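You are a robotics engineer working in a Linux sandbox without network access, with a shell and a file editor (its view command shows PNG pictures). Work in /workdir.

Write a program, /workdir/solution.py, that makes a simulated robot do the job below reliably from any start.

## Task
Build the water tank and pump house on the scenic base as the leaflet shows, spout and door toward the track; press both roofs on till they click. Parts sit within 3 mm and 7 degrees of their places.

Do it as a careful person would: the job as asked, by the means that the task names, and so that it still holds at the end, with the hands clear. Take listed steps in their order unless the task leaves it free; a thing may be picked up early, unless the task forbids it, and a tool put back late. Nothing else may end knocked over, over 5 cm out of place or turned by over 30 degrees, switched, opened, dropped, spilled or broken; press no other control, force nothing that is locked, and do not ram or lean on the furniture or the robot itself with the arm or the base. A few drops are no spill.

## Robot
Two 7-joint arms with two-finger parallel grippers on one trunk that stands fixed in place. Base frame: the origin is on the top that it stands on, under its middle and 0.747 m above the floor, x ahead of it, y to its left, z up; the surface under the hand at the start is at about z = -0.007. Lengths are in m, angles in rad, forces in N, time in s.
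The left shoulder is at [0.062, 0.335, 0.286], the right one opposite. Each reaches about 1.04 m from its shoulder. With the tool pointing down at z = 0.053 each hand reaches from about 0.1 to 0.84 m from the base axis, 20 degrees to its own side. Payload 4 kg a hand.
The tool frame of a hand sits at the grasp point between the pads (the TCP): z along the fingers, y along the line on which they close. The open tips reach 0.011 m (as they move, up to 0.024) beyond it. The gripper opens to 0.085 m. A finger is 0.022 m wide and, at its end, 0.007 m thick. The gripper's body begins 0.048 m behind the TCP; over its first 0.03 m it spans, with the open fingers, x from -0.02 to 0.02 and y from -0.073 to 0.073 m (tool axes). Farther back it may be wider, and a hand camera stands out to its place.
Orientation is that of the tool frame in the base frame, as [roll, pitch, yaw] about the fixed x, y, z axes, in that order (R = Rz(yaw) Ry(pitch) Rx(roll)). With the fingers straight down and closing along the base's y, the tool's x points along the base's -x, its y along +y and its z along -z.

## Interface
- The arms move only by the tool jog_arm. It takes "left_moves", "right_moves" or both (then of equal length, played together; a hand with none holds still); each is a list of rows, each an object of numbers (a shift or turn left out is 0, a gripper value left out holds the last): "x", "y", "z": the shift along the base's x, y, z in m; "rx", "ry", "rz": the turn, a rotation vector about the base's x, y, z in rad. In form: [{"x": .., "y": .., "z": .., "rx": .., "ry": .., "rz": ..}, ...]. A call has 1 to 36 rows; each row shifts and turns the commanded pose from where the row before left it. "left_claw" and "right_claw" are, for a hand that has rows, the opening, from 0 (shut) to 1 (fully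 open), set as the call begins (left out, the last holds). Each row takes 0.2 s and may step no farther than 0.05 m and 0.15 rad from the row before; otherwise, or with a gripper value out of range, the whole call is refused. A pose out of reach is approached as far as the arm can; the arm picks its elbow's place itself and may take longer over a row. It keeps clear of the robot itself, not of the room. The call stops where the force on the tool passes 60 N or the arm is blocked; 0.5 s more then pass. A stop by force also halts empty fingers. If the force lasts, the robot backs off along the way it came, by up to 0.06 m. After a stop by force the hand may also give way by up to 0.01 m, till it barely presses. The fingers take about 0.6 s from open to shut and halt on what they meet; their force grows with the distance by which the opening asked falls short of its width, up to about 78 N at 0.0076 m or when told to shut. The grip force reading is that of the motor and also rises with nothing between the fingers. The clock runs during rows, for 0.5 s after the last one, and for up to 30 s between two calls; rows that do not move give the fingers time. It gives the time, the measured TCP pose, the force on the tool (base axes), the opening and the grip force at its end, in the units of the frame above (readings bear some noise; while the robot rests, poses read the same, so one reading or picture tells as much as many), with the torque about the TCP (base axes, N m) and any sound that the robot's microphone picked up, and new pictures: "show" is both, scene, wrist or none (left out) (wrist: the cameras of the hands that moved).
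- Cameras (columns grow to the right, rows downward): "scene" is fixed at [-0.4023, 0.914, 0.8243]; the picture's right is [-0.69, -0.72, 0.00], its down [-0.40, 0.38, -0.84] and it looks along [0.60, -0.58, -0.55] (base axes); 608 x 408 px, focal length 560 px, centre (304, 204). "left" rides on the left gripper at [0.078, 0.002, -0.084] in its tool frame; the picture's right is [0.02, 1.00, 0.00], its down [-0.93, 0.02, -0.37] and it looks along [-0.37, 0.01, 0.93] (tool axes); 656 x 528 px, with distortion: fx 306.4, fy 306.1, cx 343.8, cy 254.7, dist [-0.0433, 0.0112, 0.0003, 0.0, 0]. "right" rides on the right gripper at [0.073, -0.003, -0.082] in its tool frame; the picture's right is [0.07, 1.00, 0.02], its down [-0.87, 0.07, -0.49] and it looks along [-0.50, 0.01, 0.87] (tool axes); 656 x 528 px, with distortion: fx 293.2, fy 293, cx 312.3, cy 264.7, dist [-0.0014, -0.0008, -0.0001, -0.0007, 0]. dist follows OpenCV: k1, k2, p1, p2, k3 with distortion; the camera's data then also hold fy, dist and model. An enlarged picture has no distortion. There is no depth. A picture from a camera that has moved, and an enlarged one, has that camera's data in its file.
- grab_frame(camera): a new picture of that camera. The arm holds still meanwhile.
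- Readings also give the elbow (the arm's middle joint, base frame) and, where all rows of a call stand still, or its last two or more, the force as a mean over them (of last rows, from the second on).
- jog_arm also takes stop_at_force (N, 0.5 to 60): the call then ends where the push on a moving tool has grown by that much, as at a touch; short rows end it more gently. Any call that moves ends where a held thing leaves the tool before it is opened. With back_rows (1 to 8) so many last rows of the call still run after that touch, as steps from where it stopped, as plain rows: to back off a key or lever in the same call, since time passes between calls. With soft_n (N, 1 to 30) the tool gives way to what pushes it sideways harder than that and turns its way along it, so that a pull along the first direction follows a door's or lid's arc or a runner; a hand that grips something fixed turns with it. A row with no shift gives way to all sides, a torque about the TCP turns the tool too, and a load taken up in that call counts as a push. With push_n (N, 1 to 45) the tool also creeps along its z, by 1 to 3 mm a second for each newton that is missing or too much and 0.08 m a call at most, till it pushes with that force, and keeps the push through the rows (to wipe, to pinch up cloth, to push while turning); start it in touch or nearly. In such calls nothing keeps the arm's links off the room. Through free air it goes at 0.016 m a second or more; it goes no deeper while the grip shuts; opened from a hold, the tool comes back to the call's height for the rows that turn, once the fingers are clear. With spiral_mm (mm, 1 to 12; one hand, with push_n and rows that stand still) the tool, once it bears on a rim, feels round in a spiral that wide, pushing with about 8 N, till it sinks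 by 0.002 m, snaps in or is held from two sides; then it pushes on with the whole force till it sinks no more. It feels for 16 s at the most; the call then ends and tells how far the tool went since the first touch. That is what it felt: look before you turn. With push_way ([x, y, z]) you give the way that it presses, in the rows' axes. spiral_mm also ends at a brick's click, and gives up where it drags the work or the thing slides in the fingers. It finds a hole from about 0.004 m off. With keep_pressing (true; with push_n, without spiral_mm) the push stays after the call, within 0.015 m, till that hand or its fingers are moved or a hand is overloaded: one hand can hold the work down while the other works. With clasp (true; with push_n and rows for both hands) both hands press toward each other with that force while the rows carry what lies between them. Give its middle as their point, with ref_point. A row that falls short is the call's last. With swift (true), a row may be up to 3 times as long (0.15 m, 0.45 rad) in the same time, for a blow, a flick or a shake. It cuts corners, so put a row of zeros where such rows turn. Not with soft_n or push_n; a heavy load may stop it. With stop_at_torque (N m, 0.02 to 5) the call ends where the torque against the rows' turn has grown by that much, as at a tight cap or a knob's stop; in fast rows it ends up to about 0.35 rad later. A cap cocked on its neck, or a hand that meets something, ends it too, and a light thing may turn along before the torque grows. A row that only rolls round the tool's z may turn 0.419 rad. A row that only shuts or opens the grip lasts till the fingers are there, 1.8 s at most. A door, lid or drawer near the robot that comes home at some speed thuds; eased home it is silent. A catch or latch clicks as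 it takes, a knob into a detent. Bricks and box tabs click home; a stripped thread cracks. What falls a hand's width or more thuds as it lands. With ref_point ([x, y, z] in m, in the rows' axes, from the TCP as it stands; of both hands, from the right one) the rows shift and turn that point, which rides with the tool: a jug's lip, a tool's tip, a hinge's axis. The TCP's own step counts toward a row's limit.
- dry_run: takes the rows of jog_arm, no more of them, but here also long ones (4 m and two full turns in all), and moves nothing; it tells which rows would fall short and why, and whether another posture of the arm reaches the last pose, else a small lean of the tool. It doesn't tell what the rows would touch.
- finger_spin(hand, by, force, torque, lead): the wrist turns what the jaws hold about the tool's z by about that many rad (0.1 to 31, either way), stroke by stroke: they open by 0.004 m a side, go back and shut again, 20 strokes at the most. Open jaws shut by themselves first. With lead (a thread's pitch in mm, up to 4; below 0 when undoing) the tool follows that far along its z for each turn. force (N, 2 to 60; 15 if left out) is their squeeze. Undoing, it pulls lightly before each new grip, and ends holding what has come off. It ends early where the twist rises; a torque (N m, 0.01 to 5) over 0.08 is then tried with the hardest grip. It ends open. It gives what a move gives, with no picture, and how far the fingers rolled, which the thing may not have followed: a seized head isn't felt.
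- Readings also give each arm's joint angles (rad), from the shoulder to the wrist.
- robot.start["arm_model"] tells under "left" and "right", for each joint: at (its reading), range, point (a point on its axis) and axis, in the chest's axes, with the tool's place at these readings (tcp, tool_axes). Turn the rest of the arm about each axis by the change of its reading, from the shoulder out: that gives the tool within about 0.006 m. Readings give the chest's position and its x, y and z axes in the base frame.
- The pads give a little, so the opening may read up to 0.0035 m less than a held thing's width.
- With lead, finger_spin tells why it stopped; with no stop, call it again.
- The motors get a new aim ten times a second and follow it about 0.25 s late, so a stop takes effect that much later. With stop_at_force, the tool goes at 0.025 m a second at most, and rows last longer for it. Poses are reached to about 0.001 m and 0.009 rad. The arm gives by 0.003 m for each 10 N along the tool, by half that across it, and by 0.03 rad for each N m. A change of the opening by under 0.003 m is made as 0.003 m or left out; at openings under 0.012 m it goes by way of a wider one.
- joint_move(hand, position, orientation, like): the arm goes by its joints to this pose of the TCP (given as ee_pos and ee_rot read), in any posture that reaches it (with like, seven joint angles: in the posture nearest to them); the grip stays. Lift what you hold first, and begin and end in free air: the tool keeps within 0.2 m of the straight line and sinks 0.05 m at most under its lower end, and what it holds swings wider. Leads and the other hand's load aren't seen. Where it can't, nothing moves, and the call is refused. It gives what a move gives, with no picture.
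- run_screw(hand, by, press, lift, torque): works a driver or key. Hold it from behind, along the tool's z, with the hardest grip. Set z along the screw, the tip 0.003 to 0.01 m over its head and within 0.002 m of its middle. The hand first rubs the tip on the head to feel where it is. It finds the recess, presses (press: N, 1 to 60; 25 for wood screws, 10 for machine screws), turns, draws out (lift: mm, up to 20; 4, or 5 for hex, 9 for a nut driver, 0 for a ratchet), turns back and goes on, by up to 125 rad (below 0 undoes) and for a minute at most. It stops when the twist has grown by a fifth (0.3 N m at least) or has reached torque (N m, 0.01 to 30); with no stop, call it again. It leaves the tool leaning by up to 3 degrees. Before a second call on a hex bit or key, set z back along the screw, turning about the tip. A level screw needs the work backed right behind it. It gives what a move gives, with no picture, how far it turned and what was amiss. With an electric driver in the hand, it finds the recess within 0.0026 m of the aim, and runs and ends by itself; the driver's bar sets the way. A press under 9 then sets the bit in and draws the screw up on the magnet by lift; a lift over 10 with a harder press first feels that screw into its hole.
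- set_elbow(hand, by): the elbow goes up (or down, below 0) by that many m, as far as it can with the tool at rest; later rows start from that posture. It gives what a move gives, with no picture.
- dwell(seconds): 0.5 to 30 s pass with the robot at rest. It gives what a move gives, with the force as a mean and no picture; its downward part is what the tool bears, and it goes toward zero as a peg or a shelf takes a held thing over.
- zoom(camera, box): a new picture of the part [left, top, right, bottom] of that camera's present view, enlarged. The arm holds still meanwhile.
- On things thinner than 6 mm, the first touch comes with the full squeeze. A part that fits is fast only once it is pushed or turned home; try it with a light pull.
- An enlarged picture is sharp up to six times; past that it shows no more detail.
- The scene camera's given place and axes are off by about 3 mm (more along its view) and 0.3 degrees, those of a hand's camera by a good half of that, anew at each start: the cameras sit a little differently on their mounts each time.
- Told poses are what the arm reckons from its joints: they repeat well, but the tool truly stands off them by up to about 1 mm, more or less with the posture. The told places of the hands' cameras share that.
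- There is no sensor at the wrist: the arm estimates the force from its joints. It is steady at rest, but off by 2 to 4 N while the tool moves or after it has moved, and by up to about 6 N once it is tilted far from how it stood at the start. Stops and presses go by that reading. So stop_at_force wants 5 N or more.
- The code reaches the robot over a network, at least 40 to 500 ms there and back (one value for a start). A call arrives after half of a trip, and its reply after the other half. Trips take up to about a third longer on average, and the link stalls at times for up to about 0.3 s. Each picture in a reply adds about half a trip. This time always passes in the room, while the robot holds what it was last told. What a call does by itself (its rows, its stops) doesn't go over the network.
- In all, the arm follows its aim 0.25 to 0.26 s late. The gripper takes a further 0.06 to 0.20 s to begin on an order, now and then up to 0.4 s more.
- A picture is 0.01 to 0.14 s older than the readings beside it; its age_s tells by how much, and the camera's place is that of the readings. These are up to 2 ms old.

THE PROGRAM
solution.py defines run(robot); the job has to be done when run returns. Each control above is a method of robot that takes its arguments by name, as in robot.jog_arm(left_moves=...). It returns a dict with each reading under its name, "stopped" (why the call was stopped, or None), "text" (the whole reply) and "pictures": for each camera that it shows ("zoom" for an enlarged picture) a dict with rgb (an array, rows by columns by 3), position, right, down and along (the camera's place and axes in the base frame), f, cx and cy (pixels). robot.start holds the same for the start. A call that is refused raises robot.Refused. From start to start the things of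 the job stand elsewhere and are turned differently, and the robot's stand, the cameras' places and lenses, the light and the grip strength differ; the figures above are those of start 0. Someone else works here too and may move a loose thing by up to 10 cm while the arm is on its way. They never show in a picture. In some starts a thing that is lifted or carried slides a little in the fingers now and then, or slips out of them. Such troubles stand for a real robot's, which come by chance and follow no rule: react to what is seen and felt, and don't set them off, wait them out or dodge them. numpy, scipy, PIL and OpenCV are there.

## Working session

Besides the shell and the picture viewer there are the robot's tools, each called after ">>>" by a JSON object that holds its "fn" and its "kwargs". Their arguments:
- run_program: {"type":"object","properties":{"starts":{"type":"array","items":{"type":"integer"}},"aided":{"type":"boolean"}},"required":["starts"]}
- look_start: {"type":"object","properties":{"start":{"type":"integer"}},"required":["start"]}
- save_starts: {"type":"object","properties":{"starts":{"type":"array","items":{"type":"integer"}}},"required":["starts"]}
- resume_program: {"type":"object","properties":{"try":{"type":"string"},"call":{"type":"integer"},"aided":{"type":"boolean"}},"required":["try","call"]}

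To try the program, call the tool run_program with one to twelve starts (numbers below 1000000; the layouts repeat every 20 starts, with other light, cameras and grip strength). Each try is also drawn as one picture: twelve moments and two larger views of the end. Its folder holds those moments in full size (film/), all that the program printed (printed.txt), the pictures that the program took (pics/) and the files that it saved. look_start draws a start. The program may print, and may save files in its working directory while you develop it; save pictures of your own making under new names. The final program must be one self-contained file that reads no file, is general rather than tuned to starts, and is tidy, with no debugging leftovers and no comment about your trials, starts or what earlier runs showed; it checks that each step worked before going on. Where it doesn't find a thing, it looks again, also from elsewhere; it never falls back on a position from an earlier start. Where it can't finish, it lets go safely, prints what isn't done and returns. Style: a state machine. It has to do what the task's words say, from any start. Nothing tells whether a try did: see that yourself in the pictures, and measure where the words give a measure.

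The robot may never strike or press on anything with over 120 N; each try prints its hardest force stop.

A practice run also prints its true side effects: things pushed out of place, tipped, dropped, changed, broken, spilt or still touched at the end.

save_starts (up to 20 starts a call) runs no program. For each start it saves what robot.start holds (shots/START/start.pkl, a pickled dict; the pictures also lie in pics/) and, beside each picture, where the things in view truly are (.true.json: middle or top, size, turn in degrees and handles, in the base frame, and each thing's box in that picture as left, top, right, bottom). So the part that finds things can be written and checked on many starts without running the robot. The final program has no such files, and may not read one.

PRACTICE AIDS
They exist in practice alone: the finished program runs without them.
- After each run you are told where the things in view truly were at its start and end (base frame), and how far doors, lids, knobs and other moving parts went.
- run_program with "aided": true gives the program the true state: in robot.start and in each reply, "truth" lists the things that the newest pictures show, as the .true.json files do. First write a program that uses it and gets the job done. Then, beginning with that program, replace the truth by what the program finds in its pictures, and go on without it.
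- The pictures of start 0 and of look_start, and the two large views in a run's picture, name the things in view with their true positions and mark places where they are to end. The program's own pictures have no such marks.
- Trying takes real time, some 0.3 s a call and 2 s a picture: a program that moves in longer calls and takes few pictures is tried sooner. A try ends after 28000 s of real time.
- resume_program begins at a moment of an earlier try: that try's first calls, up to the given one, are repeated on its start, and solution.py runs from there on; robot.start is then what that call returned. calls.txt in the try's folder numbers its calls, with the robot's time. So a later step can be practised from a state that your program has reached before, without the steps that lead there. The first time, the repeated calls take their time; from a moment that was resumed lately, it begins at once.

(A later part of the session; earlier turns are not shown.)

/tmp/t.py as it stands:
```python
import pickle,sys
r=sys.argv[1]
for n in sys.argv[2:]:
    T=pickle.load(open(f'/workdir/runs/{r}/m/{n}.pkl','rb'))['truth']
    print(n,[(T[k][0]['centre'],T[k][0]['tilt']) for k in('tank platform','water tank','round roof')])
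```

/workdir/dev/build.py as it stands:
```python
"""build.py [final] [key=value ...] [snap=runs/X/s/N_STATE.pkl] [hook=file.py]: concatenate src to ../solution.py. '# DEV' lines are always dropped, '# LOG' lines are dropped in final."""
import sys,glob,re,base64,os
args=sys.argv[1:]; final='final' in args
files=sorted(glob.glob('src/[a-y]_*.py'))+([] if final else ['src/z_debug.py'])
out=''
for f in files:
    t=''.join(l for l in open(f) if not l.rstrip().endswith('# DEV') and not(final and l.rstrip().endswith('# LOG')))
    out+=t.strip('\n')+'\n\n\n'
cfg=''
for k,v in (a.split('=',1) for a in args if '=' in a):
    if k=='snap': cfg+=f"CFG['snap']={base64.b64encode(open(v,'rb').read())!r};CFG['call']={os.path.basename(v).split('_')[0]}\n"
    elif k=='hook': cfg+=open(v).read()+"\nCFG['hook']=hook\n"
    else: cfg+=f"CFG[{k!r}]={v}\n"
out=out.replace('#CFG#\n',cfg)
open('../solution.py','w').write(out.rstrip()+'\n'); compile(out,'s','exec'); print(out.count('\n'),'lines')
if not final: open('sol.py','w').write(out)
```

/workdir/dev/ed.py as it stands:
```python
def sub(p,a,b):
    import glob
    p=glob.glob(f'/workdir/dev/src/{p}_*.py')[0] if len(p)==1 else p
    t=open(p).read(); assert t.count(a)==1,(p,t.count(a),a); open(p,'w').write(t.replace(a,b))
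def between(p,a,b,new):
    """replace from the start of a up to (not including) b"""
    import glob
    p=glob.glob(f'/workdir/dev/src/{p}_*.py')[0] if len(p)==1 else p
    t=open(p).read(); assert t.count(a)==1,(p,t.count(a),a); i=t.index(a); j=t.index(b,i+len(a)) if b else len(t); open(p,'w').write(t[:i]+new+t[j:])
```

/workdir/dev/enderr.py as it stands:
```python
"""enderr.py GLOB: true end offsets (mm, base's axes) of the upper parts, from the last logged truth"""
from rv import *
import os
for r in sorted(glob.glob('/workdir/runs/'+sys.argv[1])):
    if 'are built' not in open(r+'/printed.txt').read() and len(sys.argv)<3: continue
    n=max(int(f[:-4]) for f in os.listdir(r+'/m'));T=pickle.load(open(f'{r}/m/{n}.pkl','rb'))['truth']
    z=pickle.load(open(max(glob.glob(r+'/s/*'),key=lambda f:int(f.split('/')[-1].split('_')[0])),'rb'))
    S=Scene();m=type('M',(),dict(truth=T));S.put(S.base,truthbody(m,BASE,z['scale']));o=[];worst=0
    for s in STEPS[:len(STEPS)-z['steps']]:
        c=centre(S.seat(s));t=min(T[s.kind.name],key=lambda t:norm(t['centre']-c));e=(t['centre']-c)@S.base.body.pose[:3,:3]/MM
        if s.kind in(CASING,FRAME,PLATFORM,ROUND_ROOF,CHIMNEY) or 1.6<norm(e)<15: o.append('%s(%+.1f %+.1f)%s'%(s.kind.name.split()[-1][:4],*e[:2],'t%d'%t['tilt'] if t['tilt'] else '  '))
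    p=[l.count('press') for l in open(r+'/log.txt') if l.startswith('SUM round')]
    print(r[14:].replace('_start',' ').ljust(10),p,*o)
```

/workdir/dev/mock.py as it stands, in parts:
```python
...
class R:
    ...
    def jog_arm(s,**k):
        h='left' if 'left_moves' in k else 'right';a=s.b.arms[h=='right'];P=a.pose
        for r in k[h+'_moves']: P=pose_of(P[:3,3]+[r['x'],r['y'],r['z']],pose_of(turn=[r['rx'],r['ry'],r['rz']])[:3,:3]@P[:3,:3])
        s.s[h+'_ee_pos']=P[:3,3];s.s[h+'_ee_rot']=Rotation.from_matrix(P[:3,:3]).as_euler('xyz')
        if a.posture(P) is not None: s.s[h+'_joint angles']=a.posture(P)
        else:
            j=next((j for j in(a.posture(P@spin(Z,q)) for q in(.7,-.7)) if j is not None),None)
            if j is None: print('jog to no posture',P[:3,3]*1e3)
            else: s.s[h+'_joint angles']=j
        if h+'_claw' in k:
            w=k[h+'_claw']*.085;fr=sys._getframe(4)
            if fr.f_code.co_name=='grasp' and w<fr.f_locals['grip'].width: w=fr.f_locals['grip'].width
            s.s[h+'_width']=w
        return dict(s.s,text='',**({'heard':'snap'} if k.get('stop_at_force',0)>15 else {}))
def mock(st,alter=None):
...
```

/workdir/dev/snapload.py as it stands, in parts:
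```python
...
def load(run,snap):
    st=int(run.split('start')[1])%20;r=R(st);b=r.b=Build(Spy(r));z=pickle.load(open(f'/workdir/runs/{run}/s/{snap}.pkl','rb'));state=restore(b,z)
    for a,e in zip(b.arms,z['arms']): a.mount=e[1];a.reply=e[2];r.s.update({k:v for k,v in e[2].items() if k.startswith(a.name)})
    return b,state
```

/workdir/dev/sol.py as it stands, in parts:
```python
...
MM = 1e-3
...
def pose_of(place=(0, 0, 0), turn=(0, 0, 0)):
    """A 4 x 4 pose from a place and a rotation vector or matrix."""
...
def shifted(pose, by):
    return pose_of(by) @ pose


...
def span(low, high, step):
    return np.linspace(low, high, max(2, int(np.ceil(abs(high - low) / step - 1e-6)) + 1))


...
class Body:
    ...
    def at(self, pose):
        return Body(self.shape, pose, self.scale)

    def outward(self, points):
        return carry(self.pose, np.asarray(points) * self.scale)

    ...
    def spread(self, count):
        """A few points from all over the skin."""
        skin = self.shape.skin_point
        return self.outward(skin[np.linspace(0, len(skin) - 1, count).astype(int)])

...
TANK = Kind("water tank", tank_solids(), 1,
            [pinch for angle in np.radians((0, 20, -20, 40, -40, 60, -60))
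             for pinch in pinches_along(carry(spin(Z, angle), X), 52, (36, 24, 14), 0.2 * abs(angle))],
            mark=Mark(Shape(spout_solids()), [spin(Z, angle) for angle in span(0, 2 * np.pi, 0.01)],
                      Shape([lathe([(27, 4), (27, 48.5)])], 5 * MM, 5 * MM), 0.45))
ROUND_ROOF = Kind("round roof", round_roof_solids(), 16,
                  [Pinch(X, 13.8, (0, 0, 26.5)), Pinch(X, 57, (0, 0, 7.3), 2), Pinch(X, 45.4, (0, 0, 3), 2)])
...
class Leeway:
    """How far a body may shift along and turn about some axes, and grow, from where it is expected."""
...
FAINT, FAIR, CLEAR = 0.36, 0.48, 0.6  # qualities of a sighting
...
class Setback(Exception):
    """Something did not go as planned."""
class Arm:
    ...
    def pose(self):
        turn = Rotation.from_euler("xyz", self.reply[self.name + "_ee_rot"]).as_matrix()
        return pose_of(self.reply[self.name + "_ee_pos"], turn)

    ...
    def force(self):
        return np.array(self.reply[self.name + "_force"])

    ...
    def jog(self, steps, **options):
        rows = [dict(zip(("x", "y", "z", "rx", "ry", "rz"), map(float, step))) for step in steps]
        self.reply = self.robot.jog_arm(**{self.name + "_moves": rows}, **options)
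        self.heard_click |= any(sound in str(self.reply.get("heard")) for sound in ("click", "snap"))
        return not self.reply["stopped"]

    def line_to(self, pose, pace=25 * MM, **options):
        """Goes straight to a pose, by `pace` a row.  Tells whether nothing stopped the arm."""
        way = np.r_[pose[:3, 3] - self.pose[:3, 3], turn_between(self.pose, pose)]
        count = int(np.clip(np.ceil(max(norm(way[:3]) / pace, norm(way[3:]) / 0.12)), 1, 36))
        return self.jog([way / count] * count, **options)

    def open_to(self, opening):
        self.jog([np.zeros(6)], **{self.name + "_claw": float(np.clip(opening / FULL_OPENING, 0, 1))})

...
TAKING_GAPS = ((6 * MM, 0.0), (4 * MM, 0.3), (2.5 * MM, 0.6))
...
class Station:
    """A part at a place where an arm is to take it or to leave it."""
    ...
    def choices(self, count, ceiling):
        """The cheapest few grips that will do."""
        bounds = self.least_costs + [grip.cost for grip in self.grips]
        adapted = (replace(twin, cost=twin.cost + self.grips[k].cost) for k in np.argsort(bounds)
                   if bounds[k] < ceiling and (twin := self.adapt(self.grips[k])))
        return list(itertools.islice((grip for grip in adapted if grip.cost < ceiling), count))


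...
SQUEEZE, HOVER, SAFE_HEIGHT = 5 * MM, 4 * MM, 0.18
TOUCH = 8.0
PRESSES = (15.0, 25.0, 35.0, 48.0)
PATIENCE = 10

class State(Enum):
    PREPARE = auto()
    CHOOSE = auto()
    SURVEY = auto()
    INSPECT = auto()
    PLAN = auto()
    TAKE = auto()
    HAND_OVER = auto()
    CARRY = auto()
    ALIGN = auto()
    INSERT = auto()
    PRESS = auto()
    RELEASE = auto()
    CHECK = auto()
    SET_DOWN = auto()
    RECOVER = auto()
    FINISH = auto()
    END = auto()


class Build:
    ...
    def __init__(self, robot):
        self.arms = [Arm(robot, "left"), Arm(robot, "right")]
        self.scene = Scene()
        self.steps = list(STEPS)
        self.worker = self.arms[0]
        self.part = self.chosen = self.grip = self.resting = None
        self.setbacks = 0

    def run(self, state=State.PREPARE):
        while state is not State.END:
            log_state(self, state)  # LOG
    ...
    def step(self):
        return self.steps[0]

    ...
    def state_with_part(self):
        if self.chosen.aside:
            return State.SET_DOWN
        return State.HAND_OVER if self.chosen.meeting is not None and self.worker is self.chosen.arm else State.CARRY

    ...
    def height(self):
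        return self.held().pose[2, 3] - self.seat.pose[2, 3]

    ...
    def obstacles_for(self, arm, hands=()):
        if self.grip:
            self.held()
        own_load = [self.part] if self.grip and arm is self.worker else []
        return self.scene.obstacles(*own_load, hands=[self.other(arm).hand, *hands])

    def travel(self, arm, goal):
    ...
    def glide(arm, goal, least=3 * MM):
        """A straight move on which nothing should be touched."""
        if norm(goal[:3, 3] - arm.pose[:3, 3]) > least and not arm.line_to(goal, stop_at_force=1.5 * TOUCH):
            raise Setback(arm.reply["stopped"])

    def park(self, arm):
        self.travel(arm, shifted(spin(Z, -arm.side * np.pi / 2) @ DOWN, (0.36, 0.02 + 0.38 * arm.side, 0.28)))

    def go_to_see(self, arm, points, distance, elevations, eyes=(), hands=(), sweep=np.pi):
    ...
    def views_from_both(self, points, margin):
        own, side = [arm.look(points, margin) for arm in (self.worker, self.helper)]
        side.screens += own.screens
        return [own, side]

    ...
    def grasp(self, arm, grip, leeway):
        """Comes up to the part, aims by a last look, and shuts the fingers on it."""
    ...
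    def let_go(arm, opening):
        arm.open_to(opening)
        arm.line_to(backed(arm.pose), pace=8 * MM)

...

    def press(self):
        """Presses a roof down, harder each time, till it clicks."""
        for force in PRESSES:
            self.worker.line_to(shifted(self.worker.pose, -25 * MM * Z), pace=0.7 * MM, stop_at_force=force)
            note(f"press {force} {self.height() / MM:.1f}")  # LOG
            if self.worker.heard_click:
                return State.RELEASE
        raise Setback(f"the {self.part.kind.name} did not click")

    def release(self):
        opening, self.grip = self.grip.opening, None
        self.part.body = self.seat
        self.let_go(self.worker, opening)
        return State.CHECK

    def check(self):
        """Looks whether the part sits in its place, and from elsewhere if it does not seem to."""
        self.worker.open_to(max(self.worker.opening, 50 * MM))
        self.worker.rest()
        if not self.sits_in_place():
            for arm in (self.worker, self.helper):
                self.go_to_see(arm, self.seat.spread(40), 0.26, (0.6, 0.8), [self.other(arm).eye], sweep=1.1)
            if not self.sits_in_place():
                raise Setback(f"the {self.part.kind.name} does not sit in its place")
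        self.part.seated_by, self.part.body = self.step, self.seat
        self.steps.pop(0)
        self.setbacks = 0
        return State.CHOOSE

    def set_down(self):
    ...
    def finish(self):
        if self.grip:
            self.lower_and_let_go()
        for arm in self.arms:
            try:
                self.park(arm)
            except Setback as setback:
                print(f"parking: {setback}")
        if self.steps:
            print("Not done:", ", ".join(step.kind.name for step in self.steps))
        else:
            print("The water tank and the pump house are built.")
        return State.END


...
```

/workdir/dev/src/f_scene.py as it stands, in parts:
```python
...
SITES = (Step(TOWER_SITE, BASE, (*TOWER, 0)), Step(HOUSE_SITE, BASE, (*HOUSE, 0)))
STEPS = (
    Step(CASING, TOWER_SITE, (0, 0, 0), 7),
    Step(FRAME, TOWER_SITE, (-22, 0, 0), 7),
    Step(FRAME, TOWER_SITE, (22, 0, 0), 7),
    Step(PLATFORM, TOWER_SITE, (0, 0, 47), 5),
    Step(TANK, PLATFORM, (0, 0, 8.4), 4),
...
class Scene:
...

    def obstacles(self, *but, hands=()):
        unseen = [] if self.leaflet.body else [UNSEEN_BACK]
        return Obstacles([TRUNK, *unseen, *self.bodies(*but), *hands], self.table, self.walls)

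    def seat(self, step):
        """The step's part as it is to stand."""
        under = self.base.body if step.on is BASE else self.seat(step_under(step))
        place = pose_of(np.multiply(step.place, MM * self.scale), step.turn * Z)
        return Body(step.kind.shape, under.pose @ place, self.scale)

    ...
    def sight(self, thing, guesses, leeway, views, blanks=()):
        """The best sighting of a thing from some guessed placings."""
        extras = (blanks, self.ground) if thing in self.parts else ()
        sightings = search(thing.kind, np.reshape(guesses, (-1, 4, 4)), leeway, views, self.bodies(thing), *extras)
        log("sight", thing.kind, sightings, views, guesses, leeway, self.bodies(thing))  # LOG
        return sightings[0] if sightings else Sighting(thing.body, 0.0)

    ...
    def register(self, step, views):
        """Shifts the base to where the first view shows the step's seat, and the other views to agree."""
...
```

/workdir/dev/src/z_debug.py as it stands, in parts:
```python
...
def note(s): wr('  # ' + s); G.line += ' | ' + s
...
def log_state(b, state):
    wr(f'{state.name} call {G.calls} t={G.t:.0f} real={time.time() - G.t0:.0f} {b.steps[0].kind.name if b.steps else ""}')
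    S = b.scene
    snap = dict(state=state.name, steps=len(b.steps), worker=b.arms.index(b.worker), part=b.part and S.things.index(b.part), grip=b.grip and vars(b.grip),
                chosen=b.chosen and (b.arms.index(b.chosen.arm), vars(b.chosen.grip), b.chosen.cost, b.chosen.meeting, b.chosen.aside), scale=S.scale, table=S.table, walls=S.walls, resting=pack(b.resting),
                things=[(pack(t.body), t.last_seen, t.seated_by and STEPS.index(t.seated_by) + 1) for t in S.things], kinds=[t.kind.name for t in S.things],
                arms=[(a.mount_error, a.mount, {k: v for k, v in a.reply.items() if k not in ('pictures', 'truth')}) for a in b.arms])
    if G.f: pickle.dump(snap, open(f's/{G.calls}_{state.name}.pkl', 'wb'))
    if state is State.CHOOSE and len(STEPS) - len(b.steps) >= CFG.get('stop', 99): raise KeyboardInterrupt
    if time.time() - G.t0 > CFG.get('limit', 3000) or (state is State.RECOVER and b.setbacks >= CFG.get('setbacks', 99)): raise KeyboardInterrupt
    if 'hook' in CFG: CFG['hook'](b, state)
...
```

```bash
cd /workdir/dev; awk '/^ALIGN.*round roof/{p=1} /^INSPECT.*door wall/{p=0} p' ../runs/014_start11/log.txt | sed 's/in row.*//; s/stop_at_force/saf/' | cut -c1-150 | grep -v "joi\|^[A-Z]" | head -48; python /tmp/t.py 014_start11 $(awk '/^ALIGN.*round roof/{p=1} /^INSPECT.*door wall/{p=0} p' ../runs/014_start11/log.txt | grep "^  m.* sight" | awk '{print substr($1,2)}') | uniq -f1
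```

```text
    282 jog l [ -1.   -0.8 -16.7] saf=12.00 -> [323.3  32.9 178.3] F[-1.6  1.4 -0.9] w14.4 g17   
  m110 register water tank g1 p87+1 q=0.58 moved [ 0.2  1.1 -0.3] [0. 0. 0.] err [ 0.1 -0.2  0.6] yaw -0.2 tilt 0/0
  m111 register water tank g1 p88+1 q=0.73 moved [ 0.3 -0.2  0.1] [-0. -0.  0.] err [ 0.2 -1.4  1.1] yaw -0.2 tilt 0/0
  m112 sight round roof g1 p87+2 q=0.75 0.75 moved [ 0.2  0.4 -0.2] [-0.  -0.  -0.6] err [-0.2 -0.   0.9] yaw 4.2 tilt 0/0
  # miss 1.1
    286 jog l [-0.1  0.8 -0. ] saf=12.00 -> [322.9  34.2 178. ] F[-1.8 -0.1 -0.7] w14.4 g17   
    287 jog l [  0.3  -0.6 -11.2] saf=8.00 -> [323.2  32.6 169.2] F[-1.9  0.7  4.3] w14.4 g18   
  # short 1.4
    288 jog l [  0.   0. -25.] saf=15.00 -> [324.   31.6 164.8] F[-2.   0.1  1.1] w14.4 g17  
  # press 15.0 -3.0
    289 jog l [  0.   0. -25.] saf=25.00 -> [324.8  29.9 164.6] F[-1.6  0.3  1.9] w14.4 g19  
  # press 25.0 -3.2
    290 jog l [  0.   0. -25.] saf=35.00 -> [326.8  23.4 163.2] F[-1.8  0.3  2.7] w14.4 g19 heard: snap 
  # press 35.0 -4.6
    291 jog l  left_claw=0.23 -> [327.   23.5 162.4] F[-1.8  1.4  0.4] w19.1 g0   
    292 jog l [-0.9  1.1 45. ]  -> [326.   24.8 208.3] F[-2.3  0.  -0.6] w19.1 g0   
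    293 jog l  left_claw=0.59 -> [325.7  24.7 207.2] F[-1.7  0.6 -0.7] w50.3 g0   
  m113 register water tank g1 p89+1 q=0.34 moved [ 0.4 -1.6 -0.1] [-0.  0.  0.] err [-2.5  8.3  0.6] yaw -0.2 tilt 0/0
  m114 register water tank g1 p90+1 q=0.47 moved [ 2.8 -9.1  0.8] [-0. -0.  0.] err [-0.1  0.7  1.5] yaw -0.2 tilt 0/0
    297 jog l  left_claw=1.00 -> [325.7  24.7 207.3] F[-1.6  0.6 -0.6] w85.0 g0   
  m115 register water tank g1 p91+1 q=0.43 moved [ 3.6 -9.1  0.5] [-0.  0. -0.] err [0.7 0.8 1.2] yaw -0.2 tilt 0/0
  m116 register water tank g1 p92+1 q=0.42 moved [ 6.1 -1.2  0.2] [-0. -0.  0.] err [3.2 8.6 0.9] yaw -0.2 tilt 0/0
  m117 sight round roof g1 p91+2 q=0.56 0.56 0.55 moved [ 0.6 -0.5 -0.8] [-0.5 -1.1 -0.1] err [1.1 0.2 0.3] yaw 2.6 tilt 1/0
  # check q0.56 [ 0.6 -0.5 -0.8] 1.2
  m118 sight ladder g36 p93+2 q=0.65 0.59  err [0.4 0.7 1.2] yaw 0.8 tilt 0/0
  m119 sight tank parts board g1 p95+1 q=0.77 0.77 0.77 moved [ 1.   0.3 -0.1] [-0.   0.   0.1] err [0.6 0.5 0.6] yaw 0.3 tilt 0/0
  m120 sight gabled roof g1 p95+1 q=0.76 0.76 0.76 0.76 moved [ 2.2 -2.5  0.1] [0.  0.  0.3] err [ 2.6 -2.3 -0.8] yaw 0.7 tilt 0/0
  # l c1.1 w13+12 z85 o5 t0
  m121 sight ladder g1 p96+1 q=0.65 0.65 0.62 0.62 moved [-0.9 -0.7  0.2] [ 0.1 -0.  -0.4] err [-0.6  0.1  1.4] yaw 0.4 tilt 0/0
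    315 jog l  left_claw=0.30 -> [218.6 171.3 164.4] F[-2.6 -0.2  0.6] w25.7 g0   
    316 jog l [ -0.7  -0.3 -24.8] saf=12.00 -> [217.8 171.7 139.8] F[-2.  -1.1  0.2] w25.7 g0   
    317 jog l [  0.1  -0.7 -20.2] saf=8.00 -> [218.7 170.1 120.1] F[-2.  -0.2  0.8] w25.7 g0   
    318 jog l  left_claw=0.10 -> [218.6 170.2 120. ] F[-2.1 -0.4  0.8] w13.7 g18   
    320 jog l [ 0.  0. 40.] saf=12.00 -> [217.6 171.1 160.3] F[-2.   0.3 -1.2] w13.7 g18   
    321 jog l [ 0.  0. 75.] saf=12.00 -> [218.  171.  235.6] F[-1.4  1.  -2.2] w13.7 g18   
  m122 sight scenic base g1 p98+1 q=0.67 0.66 0.66 0.66 moved [-4.1  8.6 -0.9] [-0.  -0.  -0.3] err [-0.7 -0.4 -0.1] yaw 0.5 tilt 0/0
  m123 sight ladder g1 p97+2 q=0.64 0.64 0.60 moved [-0.3  0.8 -1.3] [-0.6 -0.   0.2] err [-0.4  0.   0.3] yaw -0.4 tilt 1/0
    329 jog l [-4.   7.3 -0.1] saf=12.00 -> [326.7 -13.5 289.1] F[-2.5 -0.5 -1. ] w13.7 g18   
    330 jog l [   0.7    0.1 -143. ] saf=12.00 -> [327.2 -13.2 145.7] F[-0.4  0.2  1.1] w13.7 g18   
  m124 register tank footings g1 p99+1 q=0.63 moved [0.8 0.6 0.7] [-0.  0. -0.] 
  m125 register tank footings g1 p100+1 q=0.59 moved [0.2 0.5 0.3] [ 0.  0. -0.] 
  m126 sight ladder g1 p99+2 q=0.75 0.75 0.75 0.70 moved [ 0.  -0.5  0.7] [-0.1 -0.   0.1] err [-0.6 -0.4  0.4] yaw -0.3 tilt 0/0
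  # miss 1.6
    334 jog l [ 0.9  0.8 -0.1] saf=12.00 -> [328.3 -12.7 146.1] F[-1.5 -0.2  1.1] w13.7 g18   
    335 jog l [ -0.1   0.2 -12.4] saf=8.00 -> [328.4 -12.6 134.6] F[-1.8  0.9  2.2] w13.7 g18   
  # short -0.1
    336 jog l  left_claw=0.22 -> [328.5 -12.6 134.2] F[-1.9  0.8 -0.3] w18.7 g0   
    337 jog l [-0.1 -0.6 45. ]  -> [328.4 -13.3 179.4] F[-1.4  0.3 -0.5] w18.7 g0   
112 [([0.324, 0.034, 0.074], 0), ([0.314, 0.033, 0.102], 0), ([0.323, 0.033, 0.147], 0)]
117 [([0.326, 0.024, 0.074], 0), ([0.317, 0.023, 0.102], 0), ([0.326, 0.024, 0.137], 0)]
126 [([0.324, 0.043, 0.075], 0), ([0.315, 0.042, 0.102], 0), ([0.325, 0.043, 0.137], 0)]
```

```bash
cd /workdir/dev; cat > /tmp/e.py <<'E'
from ed import *
sub('h','''TOUCH = 8.0
PRESSES = (15.0, 25.0, 35.0, 48.0)
''','''TOUCH, HARDEST_PRESS = 8.0, 46.0
''')
sub('h','''    CHECK = auto()
''','''    CHECK = auto()
    PLUMB = auto()
    STRAIGHTEN = auto()
''')
sub('h','''        self.setbacks = 0

    def run(''','''        self.setbacks = 0
        self.may_lean = False

    def run(''')
between('h','    def press(self):','    def release(self):','''    def press(self):
        """Presses a roof down till it clicks, and eases off again.

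        The arm gives sideways too, which would rock the tower.  So it goes by nudges that keep it on its line.
        """
        arm, start, pressed = self.worker, self.worker.pose, 0.0
        while not arm.heard_click and arm.force[2] < HARDEST_PRESS and pressed < 30 * MM:
            arm.nudge(-1.3 * MM, start)
            pressed += 1.3 * MM
        strain = pressed - start[2, 3] + arm.pose[2, 3]
        for rise in (*np.diff(span(0, strain, 1.5 * MM)), 0.0):
            arm.nudge(rise, start)
        note(f"press {strain / MM:.1f} {self.height() / MM:.1f} {(arm.pose - start)[:2, 3] / MM}")  # LOG
        if not arm.heard_click:
            raise Setback(f"the {self.part.kind.name} did not click")
        return State.RELEASE

''')
sub('e','''    def open_to(self''','''    def nudge(self, rise, line):
        """Goes up or down a little, and back toward the vertical line through a pose."""
        astray = (line - self.pose)[:2, 3]
        self.jog([(*(astray - np.clip(astray, -0.3 * MM, 0.3 * MM)), rise, 0, 0, 0)])

    def open_to(self''')
sub('h','''        if self.grip:
            return self.state_with_part()
        self.part = min(''','''        if self.grip:
            return self.state_with_part()
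        if self.may_lean and self.setbacks < 3:
            return State.PLUMB
        self.part = min(''')
sub('h','''        self.steps.pop(0)
        self.setbacks = 0
        return State.CHOOSE
''','''        self.may_lean |= self.steps.pop(0).clicks
        self.setbacks = 0
        return State.CHOOSE

    def plumb(self):
        """Measures how far the tower leans, as its frames can rock in their sockets."""
        scene, roof, tank = self.scene, self.scene.part_of(ROUND_ROOF), self.scene.part_of(TANK)
        points = np.r_[scene.seat(SITES[0]).spread(30), tank.body.spread(20), roof.body.spread(10)]
        self.park(self.arms[1])
        for arm in self.arms:
            self.go_to_see(arm, points, 0.28, (0.5, 0.7), [tank.body.outward(X)], sweep=1.3)
        views = self.views_from_both(points, 20 * MM)
        if not scene.register(STEPS[0], views):
            raise Setback("the tank footings did not show where expected")
        sighting = scene.sight(tank, tank.body.placing, Leeway((6, 1.5, 0.6), axes=tank.body.pose[:3, :3]), views)
        if sighting.quality < FAINT:
            raise Setback("the water tank did not show where expected")
        lean = (sighting.body.middle - tank.body.middle) @ tank.body.pose[:3, 0]
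        note(f"lean {lean / MM:.1f}")  # LOG
        if abs(lean) < 2 * MM:
            self.may_lean, self.setbacks = False, 0
            return State.CHOOSE
        self.part, roof.body = roof, roof.body.at(roof.body.pose @ pose_of(lean * X))
        return State.STRAIGHTEN

    def straighten(self):
        """Sets a leaning tower upright by its roof."""
        roof, upright = self.part, self.scene.seat(self.part.seated_by)
        self.worker = self.arms[0]
        self.park(self.helper)
        grips = Station(self.worker, roof.kind, roof.body, self.scene.obstacles(roof), TAKING_GAPS).choices(1, 10)
        if not grips:
            raise Setback("there is no room to grip the leaning tower")
        self.grasp(self.worker, grips[0], Leeway((2, 2, 0.4)))
        self.worker.line_to(shifted(self.worker.pose, (upright.middle - roof.body.middle) * [1, 1, 0]),
                            pace=MM, stop_at_force=TOUCH)
        self.let_go(self.worker, grips[0].opening)
        roof.body = upright
        self.setbacks += 1
        return State.CHOOSE
''')
sub('h','''        if self.steps:
            print("Not done:", ", ".join(step.kind.name for step in self.steps))
''','''        undone = [step.kind.name for step in self.steps] + ["setting the tower upright"] * self.may_lean
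        if undone:
            print("Not done:", ", ".join(undone))
''')
sub('f','''    def obstacles(self, *but''','''    def part_of(self, kind):
        return next(part for part in self.parts if part.kind is kind)

    def obstacles(self, *but''')
E
./py /tmp/e.py; sed -i "s/if state is State.CHOOSE and len(STEPS)/if state is State.CHOOSE and not b.may_lean and len(STEPS)/" src/z_debug.py
sed -i "s/if k.get('stop_at_force',0)>15 else {}/if sys._getframe(3).f_code.co_name=='nudge' else {}/" mock.py
cat ed.py; python build.py limit=6000; ./py mock.py 11 3; grep -n "^PRESS" ../runs/020_start900231/log.txt ../runs/020_start200/log.txt ../runs/014_start11/log.txt
```

```text
def sub(p,a,b):
    import glob
    p=glob.glob(f'/workdir/dev/src/{p}_*.py')[0] if len(p)==1 else p
    t=open(p).read(); assert t.count(a)==1,(p,t.count(a),a); open(p,'w').write(t.replace(a,b))
def between(p,a,b,new):
    """replace from the start of a up to (not including) b"""
    import glob
    p=glob.glob(f'/workdir/dev/src/{p}_*.py')[0] if len(p)==1 else p
    t=open(p).read(); assert t.count(a)==1,(p,t.count(a),a); i=t.index(a); j=t.index(b,i+len(a)) if b else len(t); open(p,'w').write(t[:i]+new+t[j:])
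2311 lines
11 31s 16 OK ['r c5.7 w4+12 z27 o1 t15']
3 22s 16 1x inspect: there is no clear way; OK []
../runs/020_start900231/log.txt:393:PRESS call 351 t=702 real=1371 round roof
../runs/020_start900231/log.txt:687:PRESS call 583 t=1169 real=1884 gabled roof
../runs/020_start200/log.txt:428:PRESS call 409 t=732 real=1294 round roof
../runs/020_start200/log.txt:833:PRESS call 778 t=1372 real=2030 gabled roof
../runs/014_start11/log.txt:332:PRESS call 287 t=559 real=789 round roof
../runs/014_start11/log.txt:647:PRESS call 540 t=1077 real=1373 gabled roof
```

```bash
cd /workdir/dev; grep -B12 -A6 "^RECOVER" /tmp/mock/log3.txt | cut -c1-110; python build.py limit=6000 verbose=1 stop=6 setbacks=4 snap=../runs/020_start900231/s/351_PRESS.pkl
```

```text
RELEASE call 783 t=0 real=40 timber frame
    784 jog l  left_claw=0.68 -> [394.9  60.6  72.3] F[0. 0. 0.] w57.4 g0   
    785 jog l [  4.7 -22.   39. ]  -> [399.5  38.6 111.2] F[0. 0. 0.] w57.4 g0   
CHECK call 785 t=0 real=40 timber frame
    786 jog l  left_claw=0.68 -> [399.5  38.6 111.2] F[0. 0. 0.] w57.4 g0   
  m199 register tank footings g1 p249+1 q=0.80 moved [0. 0. 0.] [0. 0. 0.] 
  m200 register tank footings g1 p250+1 q=0.80 moved [0. 0. 0.] [0. 0. 0.] 
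  m201 sight timber frame g1 p249+2 q=0.80 moved [0. 0. 0.] [0. 0. 0.] 
  # check q0.80 [0. 0. 0.] 0.0
SUM timber frame | l c3.3 w52+12 z39 o3 t30 | miss 0.0 | short -1.0 | check q0.80 [0. 0. 0.] 0.0
CHOOSE call 789 t=0 real=40 tank platform
INSPECT call 789 t=0 real=40 tank platform
RECOVER call 789 t=0 real=40 tank platform
    791 jog l [ 0.   0.  89.6]  -> [399.5  38.6 200.8] F[0. 0. 0.] w57.4 g0   
    792 jog r [0.  0.  6.3]  -> [244.8 -11.  192.9] F[0. 0. 0.] w85.0 g0   
SURVEY call 792 t=0 real=40 tank platform
    793 joi l   -> [360. 400. 280.] F[0. 0. 0.] w57.4 g0   
    794 joi r   -> [ 253.8 -261.4  321.1] F[0. 0. 0.] w85.0 g0   
    800 joi r   -> [ 383.1 -233.   321.1] F[0. 0. 0.] w85.0 g0   
2315 lines
```

>>> {"fn": "resume_program", "kwargs": {"try": "020_start900231", "call": 351, "aided": true}}

```text
start 900231: the program ran to its end; ended at 761 s after 43 calls; force stops 0; side effects: none; picture: runs/023_start900231/film.png
truly, at the start (base frame, m): scenic base middle [0.315, -0.033, 0.027], turned -85.0 degrees; red pipe casing middle [0.212, 0.271, 0.031], turned -87.0 degrees; timber frame middle [0.181, 0.368, 0.031], turned 104.0 degrees; timber frame middle [0.206, 0.299, 0.031], turned -85.0 degrees; tank platform middle [0.33, 0.358, 0.01], turned -44.0 degrees; water tank middle [0.324, 0.171, 0.029], turned -68.0 degrees; white model ladder middle [0.218, 0.176, 0.056], turned -85.0 degrees; door wall middle [0.239, -0.306, 0.022], turned 165.0 degrees; two-window wall middle [0.206, -0.314, 0.022], turned 136.0 degrees; end wall middle [0.243, -0.389, 0.022], turned 98.0 degrees; end wall middle [0.281, -0.44, 0.022], turned -40.0 degrees; brick chimney middle [0.347, -0.404, 0.015], turned -17.0 degrees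; round green roof middle [0.306, 0.278, 0.019], turned 37.0 degrees; grey gabled roof middle [0.329, -0.296, 0.017], turned -109.0 degrees; water stop leaflet middle [0.521, -0.073, 0.13], turned -84.0 degrees; water tank parts board middle [0.258, 0.263, 0.005], turned -85.0 degrees
truly, at the end (base frame, m): scenic base middle [0.315, -0.033, 0.027], turned -85.0 degrees; red pipe casing middle [0.324, 0.034, 0.045], turned -175.0 degrees; timber frame middle [0.326, 0.01, 0.046], turned 95.0 degrees; timber frame middle [0.322, 0.057, 0.046], turned -85.0 degrees; tank platform middle [0.323, 0.034, 0.074], turned -85.0 degrees; water tank middle [0.313, 0.033, 0.102], turned -85.0 degrees; white model ladder middle [0.218, 0.176, 0.056], turned -85.0 degrees; end wall middle [0.281, -0.44, 0.022], turned -40.0 degrees; brick chimney middle [0.347, -0.404, 0.015], turned -17.0 degrees; round green roof middle [0.323, 0.034, 0.137], turned 9.0 degrees; grey gabled roof middle [0.329, -0.296, 0.017], turned -109.0 degrees; water tank parts board middle [0.258, 0.263, 0.005], turned -85.0 degrees; water stop leaflet middle [0.521, -0.073, 0.13], turned -84.0 degrees; pump house parts board middle [0.279, -0.353, 0.009], turned -80.0 degrees
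round roof | press 13.3 -4.6 [-0.9  0.7] | check q0.78 [-0.1 -0.   0.4] 1.2
debug stop  | lean -0.7
real 58 s, cpu 4 s, 4 pictures, 140 MB
```

```bash
cd /workdir/dev; cut -c1-140 ../runs/023_start900231/log.txt; python build.py limit=6000 verbose=1 stop=7 setbacks=4 snap=../runs/014_start11/s/292_CHECK.pkl
```

```text
PRESS call 355 t=0 real=5 round roof
    356 jog l [ 0.   0.  -1.3]  -> [323.5  33.6 169. ] F[-3.3 -0.3  7.1] w14.5 g16   
    357 jog l [ 0.   0.  -1.3]  -> [323.5  33.1 169. ] F[-3.1  0.6  9.1] w14.5 g16   
    358 jog l [ 0.   0.  -1.3]  -> [323.7  33.1 168.9] F[-3.7  0.4 11.2] w14.5 g16   
    359 jog l [ 0.   0.  -1.3]  -> [323.5  33.2 168.9] F[-3.   0.3 13. ] w14.5 g16   
    360 jog l [ 0.   0.  -1.3]  -> [323.9  32.9 168.7] F[-3.6  0.9 16.8] w14.5 g16   
    361 jog l [-0.2  0.2 -1.3]  -> [324.   32.6 168.6] F[-3.9  1.2 18.8] w14.5 g16   
    362 jog l [-0.3  0.5 -1.3]  -> [324.   32.8 168.6] F[-3.4  0.7 20.6] w14.5 g16   
    363 jog l [-0.3  0.3 -1.3]  -> [324.1  32.8 168.5] F[-3.6  0.8 22.5] w14.5 g16   
    364 jog l [-0.4  0.3 -1.3]  -> [324.   32.7 168.2] F[-2.8  0.6 25.9] w14.5 g15   
    365 jog l [-0.3  0.4 -1.3]  -> [324.1  32.5 167.4] F[-2.5  0.  26.3] w14.5 g17   
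    366 jog l [-0.4  0.6 -1.3]  -> [323.9  33.  166.2] F[-2.4 -1.4 25.9] w14.5 g17   
    367 jog l [-0.2  0.1 -1.3]  -> [323.7  33.2 165.4] F[-0.7 -0.9 26.1] w14.5 g16   
    368 jog l [ 0.   0.  -1.3]  -> [323.5  33.1 164.1] F[-1.8 -1.5 25.7] w14.5 g16   
    369 jog l [ 0.   0.  -1.3]  -> [323.7  32.8 164. ] F[-1.7 -0.9 27.6] w14.5 g15   
    370 jog l [ 0.   0.3 -1.3]  -> [323.3  33.4 162.9] F[-2.1 -1.6 30.3] w14.5 g16 heard: snap  {'heard': 'snap'}
    371 jog l [0.  0.  1.5]  -> [323.5  33.5 163. ] F[-2.5 -1.8 28.4] w14.5 g16   
    372 jog l [0.  0.  1.5]  -> [323.4  33.4 163. ] F[-1.5 -1.6 24.5] w14.5 g16   
    373 jog l [0.  0.  1.5]  -> [323.4  33.9 163. ] F[-1.  -2.3 22. ] w14.5 g15   
    374 jog l [ 0.  -0.2  1.5]  -> [323.4  34.1 162.8] F[-0.1 -2.3 18. ] w14.5 g15   
    375 jog l [ 0.  -0.4  1.5]  -> [323.1  34.5 162.9] F[ 0.3 -2.7 15.9] w14.5 g16   
    376 jog l [ 0.  -0.8  1.5]  -> [323.   34.  162.9] F[ 0.  -2.4 12.1] w14.5 g15   
    377 jog l [ 0.1 -0.3  1.5]  -> [322.6  34.1 163.1] F[ 0.2 -2.5 10.2] w14.5 g15   
    378 jog l [ 0.5 -0.4  1.5]  -> [322.4  33.8 163.2] F[ 0.  -1.4  6.7] w14.5 g15   
    379 jog l [ 0.7 -0.1  1.5]  -> [322.5  34.1 163.2] F[-1.4 -1.8  5.3] w14.5 g16   
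    380 jog l [ 0.6 -0.4  0. ]  -> [322.5  34.1 163.2] F[-1.4 -1.6  5.4] w14.5 g15   
  # press 13.3 -4.6 [-0.9  0.7]
RELEASE call 380 t=727 real=34 round roof
    381 jog l  left_claw=0.23 -> [322.4  34.2 163.2] F[-1.5 -1.2 -1. ] w19.1 g0   
    382 jog l [-0.5  0.5 45. ]  -> [322.   34.9 205.2] F[ 0.4 -0.6 -3.8] w19.1 g0   
CHECK call 382 t=731 real=36 round roof
    383 jog l  left_claw=0.59 -> [322.   35.  205.3] F[ 0.5 -0.6 -3.7] w50.5 g0   
  m1 register water tank g1 p1+1 q=0.50 moved [-0.9  1.  -0.2] [-0.  0. -0.] err [ 1.   0.6 -0.2] yaw 0.7 tilt 0/0
  m2 register water tank g1 p2+1 q=0.68 moved [-0.4  0.6  0.7] [ 0.  0. -0.] err [1.5 0.3 0.6] yaw 0.7 tilt 0/0
  m3 sight round roof g1 p1+2 q=0.78 0.77 0.68 0.68 moved [-0.1 -0.   0.4] [0.5 0.  1.1] err [-0.3  0.5  0. ] yaw -2.2 tilt 1/0
  # check q0.78 [-0.1 -0.   0.4] 1.2
SUM round roof | press 13.3 -4.6 [-0.9  0.7] | check q0.78 [-0.1 -0.   0.4] 1.2
CHOOSE call 386 t=732 real=41 ladder
PLUMB call 386 t=732 real=41 ladder
    387 joi r   -> [ 359.8 -359.9  280. ] F[ 0.7  0.7 -1. ] w85.3 g0   
    388 jog l  left_claw=1.00 -> [322.   35.  205.3] F[ 0.4 -0.5 -3.7] w85.3 g0   
    389 joi l   -> [217.6  60.7 192.2] F[-0.4 -2.9 -2.7] w85.3 g0   
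    391 joi r   -> [ 200.7 -100.3  285.6] F[ 2.  -0.7 -5.5] w85.3 g0   
  m4 register tank footings g1 p3+1 q=0.57 moved [ 0.7 -1.4  0.7] [ 0. -0. -0.] 
  m5 register tank footings g1 p4+1 q=0.55 moved [ 1.2 -0.7  0.8] [ 0.  0. -0.] 
  m6 sight water tank g1 p3+2 q=0.65 0.65 0.65 moved [-0.7  0.6 -0.7] [-0.  0. -0.] err [ 0.9 -0.2 -0.2] yaw 0.7 tilt 0/0
  # lean -0.7
CHOOSE call 394 t=759 real=58 ladder
2315 lines
```

>>> {"fn": "resume_program", "kwargs": {"try": "014_start11", "call": 292, "aided": true}}

```text
start 11: the program ran to its end; ended at 880 s after 184 calls; force stops 0; side effects: none; picture: runs/024_start11/film.png
truly, at the start (base frame, m): scenic base middle [0.315, -0.033, 0.027], turned -85.0 degrees; red pipe casing middle [0.212, 0.271, 0.031], turned -87.0 degrees; timber frame middle [0.181, 0.368, 0.031], turned 104.0 degrees; timber frame middle [0.206, 0.299, 0.031], turned -85.0 degrees; tank platform middle [0.33, 0.358, 0.01], turned -44.0 degrees; water tank middle [0.324, 0.17, 0.029], turned -68.0 degrees; white model ladder middle [0.218, 0.176, 0.056], turned -85.0 degrees; door wall middle [0.239, -0.307, 0.022], turned 165.0 degrees; two-window wall middle [0.206, -0.314, 0.022], turned 136.0 degrees; end wall middle [0.243, -0.389, 0.022], turned 98.0 degrees; end wall middle [0.281, -0.44, 0.022], turned -40.0 degrees; brick chimney middle [0.347, -0.404, 0.015], turned -17.0 degrees; round green roof middle [0.306, 0.278, 0.019], turned 37.0 degrees; grey gabled roof middle [0.329, -0.296, 0.017], turned -109.0 degrees; water stop leaflet middle [0.521, -0.073, 0.13], turned -84.0 degrees; water tank parts board middle [0.258, 0.263, 0.005], turned -85.0 degrees
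truly, at the end (base frame, m): scenic base middle [0.315, -0.033, 0.027], turned -85.0 degrees; red pipe casing middle [0.324, 0.034, 0.045], turned -175.0 degrees; timber frame middle [0.326, 0.011, 0.046], turned 95.0 degrees; timber frame middle [0.321, 0.057, 0.046], turned -85.0 degrees; tank platform middle [0.324, 0.034, 0.074], turned -85.0 degrees; water tank middle [0.315, 0.033, 0.102], turned -84.0 degrees; white model ladder middle [0.218, 0.176, 0.056], turned -85.0 degrees; door wall middle [0.239, -0.307, 0.022], turned 165.0 degrees; two-window wall middle [0.206, -0.314, 0.022], turned 136.0 degrees; end wall middle [0.243, -0.389, 0.022], turned 98.0 degrees; end wall middle [0.281, -0.44, 0.022], turned -40.0 degrees; brick chimney middle [0.347, -0.404, 0.015], turned -17.0 degrees; round green roof middle [0.324, 0.034, 0.137], turned 3.0 degrees; grey gabled roof middle [0.329, -0.296, 0.017], turned -109.0 degrees; water tank parts board middle [0.258, 0.263, 0.005], turned -85.0 degrees; pump house parts board middle [0.279, -0.353, 0.009], turned -80.0 degrees
round roof | check q0.82 [ 0.2 -0.3 -0.4] 0.4
inspect: the ladder is not where it seemed to be
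solution.py:766: RuntimeWarning: Mean of empty slice.
  border = self.shape.radius / self.view.pixel_size(middles.mean(0))
  ret = um.true_divide(
inspect: the ladder is not where it seemed to be
inspect: the ladder is not where it seemed to be
inspect: the ladder is not where it seemed to be
debug stop  | lean 10.2 | lean 0.2
real 233 s, cpu 44 s, 85 pictures, 252 MB
```

```bash
cd /workdir/dev; awk '/^PLUMB/{p=1} /^RECOVER/{exit} p' ../runs/024_start11/log.txt | cut -c1-150; cat > /tmp/t2.py <<'E'
from rv import *
z=pickle.load(open('/workdir/runs/014_start11/s/292_CHECK.pkl','rb'))
print('kinds' in z,[(t.kind.name,p[0][0]) for t,p in zip(Scene().things,z['things']) if t.kind.name!=p[0][0]])
E
./py /tmp/t2.py
```

```text
PLUMB call 307 t=596 real=15 ladder
    308 joi r   -> [ 360.3 -359.8  280.1] F[ 1.9 -0.1 -0.9] w85.0 g0   
    309 joi l   -> [235.   70.  223.4] F[-4.  -1.8 -0.7] w85.0 g0   
    311 joi r   -> [280.2 -80.  200.2] F[ 1.2 -1.9  0.1] w85.0 g0   
  m6 register tank footings g1 p5+1 q=0.37 moved [-2.6  9.6 -0.3] [ 0. -0. -0.] 
  m7 register tank footings g1 p6+1 q=0.43 moved [-3.5  8.4  0.1] [ 0.  0. -0.] 
  m8 sight water tank g1 p5+2 q=0.63 0.63 0.35 0.34 moved [  2.7 -10.   -0.4] [0. 0. 0.] err [0.9 0.4 0.4] yaw -0.2 tilt 0/0
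  # lean 10.2
STRAIGHTEN call 314 t=613 real=25 ladder
    315 joi r   -> [ 360.5 -360.3  279.8] F[0.  2.2 0.1] w85.0 g0   
    316 joi l   -> [324.4  24.4 212.3] F[-2.4  1.4 -0.2] w85.0 g0   
  m9 sight round roof g1 p7+1 q=0.75 0.75 0.74 0.50 moved [ 1.5 -0.7  1.2] [0. 0. 0.] err [ 0.5 -0.6  1.8] yaw 2.8 tilt 0/0
    319 jog l  left_claw=0.31 -> [325.1  24.4 212.3] F[-2.4 -1.2  0.5] w26.5 g0   
    320 jog l [  1.4  -1.  -23.5] stop_at_force=12.00 -> [326.4  23.7 189.2] F[-3.6  0.8  1. ] w26.5 g0   
    321 jog l [  0.1  -0.3 -20.4] stop_at_force=8.00 -> [326.5  23.2 168.2] F[-2.   1.   0.1] w26.5 g0   
    322 jog l  left_claw=0.11 -> [326.5  23.2 168.3] F[-1.8  1.   0.4] w14.4 g17   
    324 jog l [-2.5 10.9  0. ] stop_at_force=8.00 -> [324.2  33.6 168.2] F[-1.8 -0.5  0.1] w14.4 g17   
    325 jog l  left_claw=0.31 -> [324.2  33.5 168.2] F[-1.5 -0.4  0.1] w26.5 g0   
    326 jog l [-0.1  0.  45. ]  -> [323.8  34.4 214. ] F[-2.9  0.3 -1.4] w26.5 g0   
CHOOSE call 326 t=640 real=43 ladder
PLUMB call 326 t=640 real=43 ladder
    327 jog l  left_claw=1.00 -> [323.9  34.2 213.8] F[-3.   0.2 -1.8] w85.0 g0   
    328 joi l   -> [228.  105.8 181.7] F[-2.2 -1.2 -0.3] w85.0 g0   
    330 joi r   -> [165.2 -69.6 264.6] F[0.3 1.1 1. ] w85.0 g0   
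  m10 register tank footings g1 p8+1 q=0.51 moved [-0.3  0.3  0.5] [ 0. -0. -0.] 
  m11 register tank footings g1 p9+1 q=0.60 moved [-1.3 -0.6 -0.1] [ 0.  0. -0.] 
  m12 sight water tank g1 p8+2 q=0.72 0.72 moved [ 0.2 -0.2 -0.3] [-0. -0. -0.] err [0.2 0.5 1. ] yaw -0.2 tilt 0/0
  # lean 0.2
CHOOSE call 333 t=662 real=57 ladder
INSPECT call 333 t=662 real=57 ladder
    334 joi l   -> [360.  400.1 279.9] F[-1.4 -0.8 -0.1] w85.0 g0   
    335 joi r   -> [ 282.  -415.3  185.2] F[2.5 2.  1. ] w85.0 g0   
    338 joi r   -> [ 304.8 -439.2  185.4] F[-1.2  1.3  0.5] w85.0 g0   
  m13 sight ladder g48 p10+2 q=0.23 0.22 0.21  err [  37.  -595.4  -33.2] yaw -46.1 tilt 91/0
    341 joi r   -> [ 273.5 -411.1  190. ] F[ 0.7 -0.3 -0.7] w85.0 g0   
  m14 sight ladder g54 p10+3 q=0.22 0.22 0.21  err [  38.9 -595.8  -29.8] yaw -46.7 tilt 89/0
    344 joi r   -> [ 262.8 -438.9  193. ] F[ 0.9  0.7 -0.1] w85.0 g0   
  m15 sight ladder g60 p10+4 q=0.22 0.20 0.20  err [  42.  -598.9  -28.7] yaw -46.2 tilt 89/0
False [('end wall', 'ladder'), ('ladder', 'end wall')]
```

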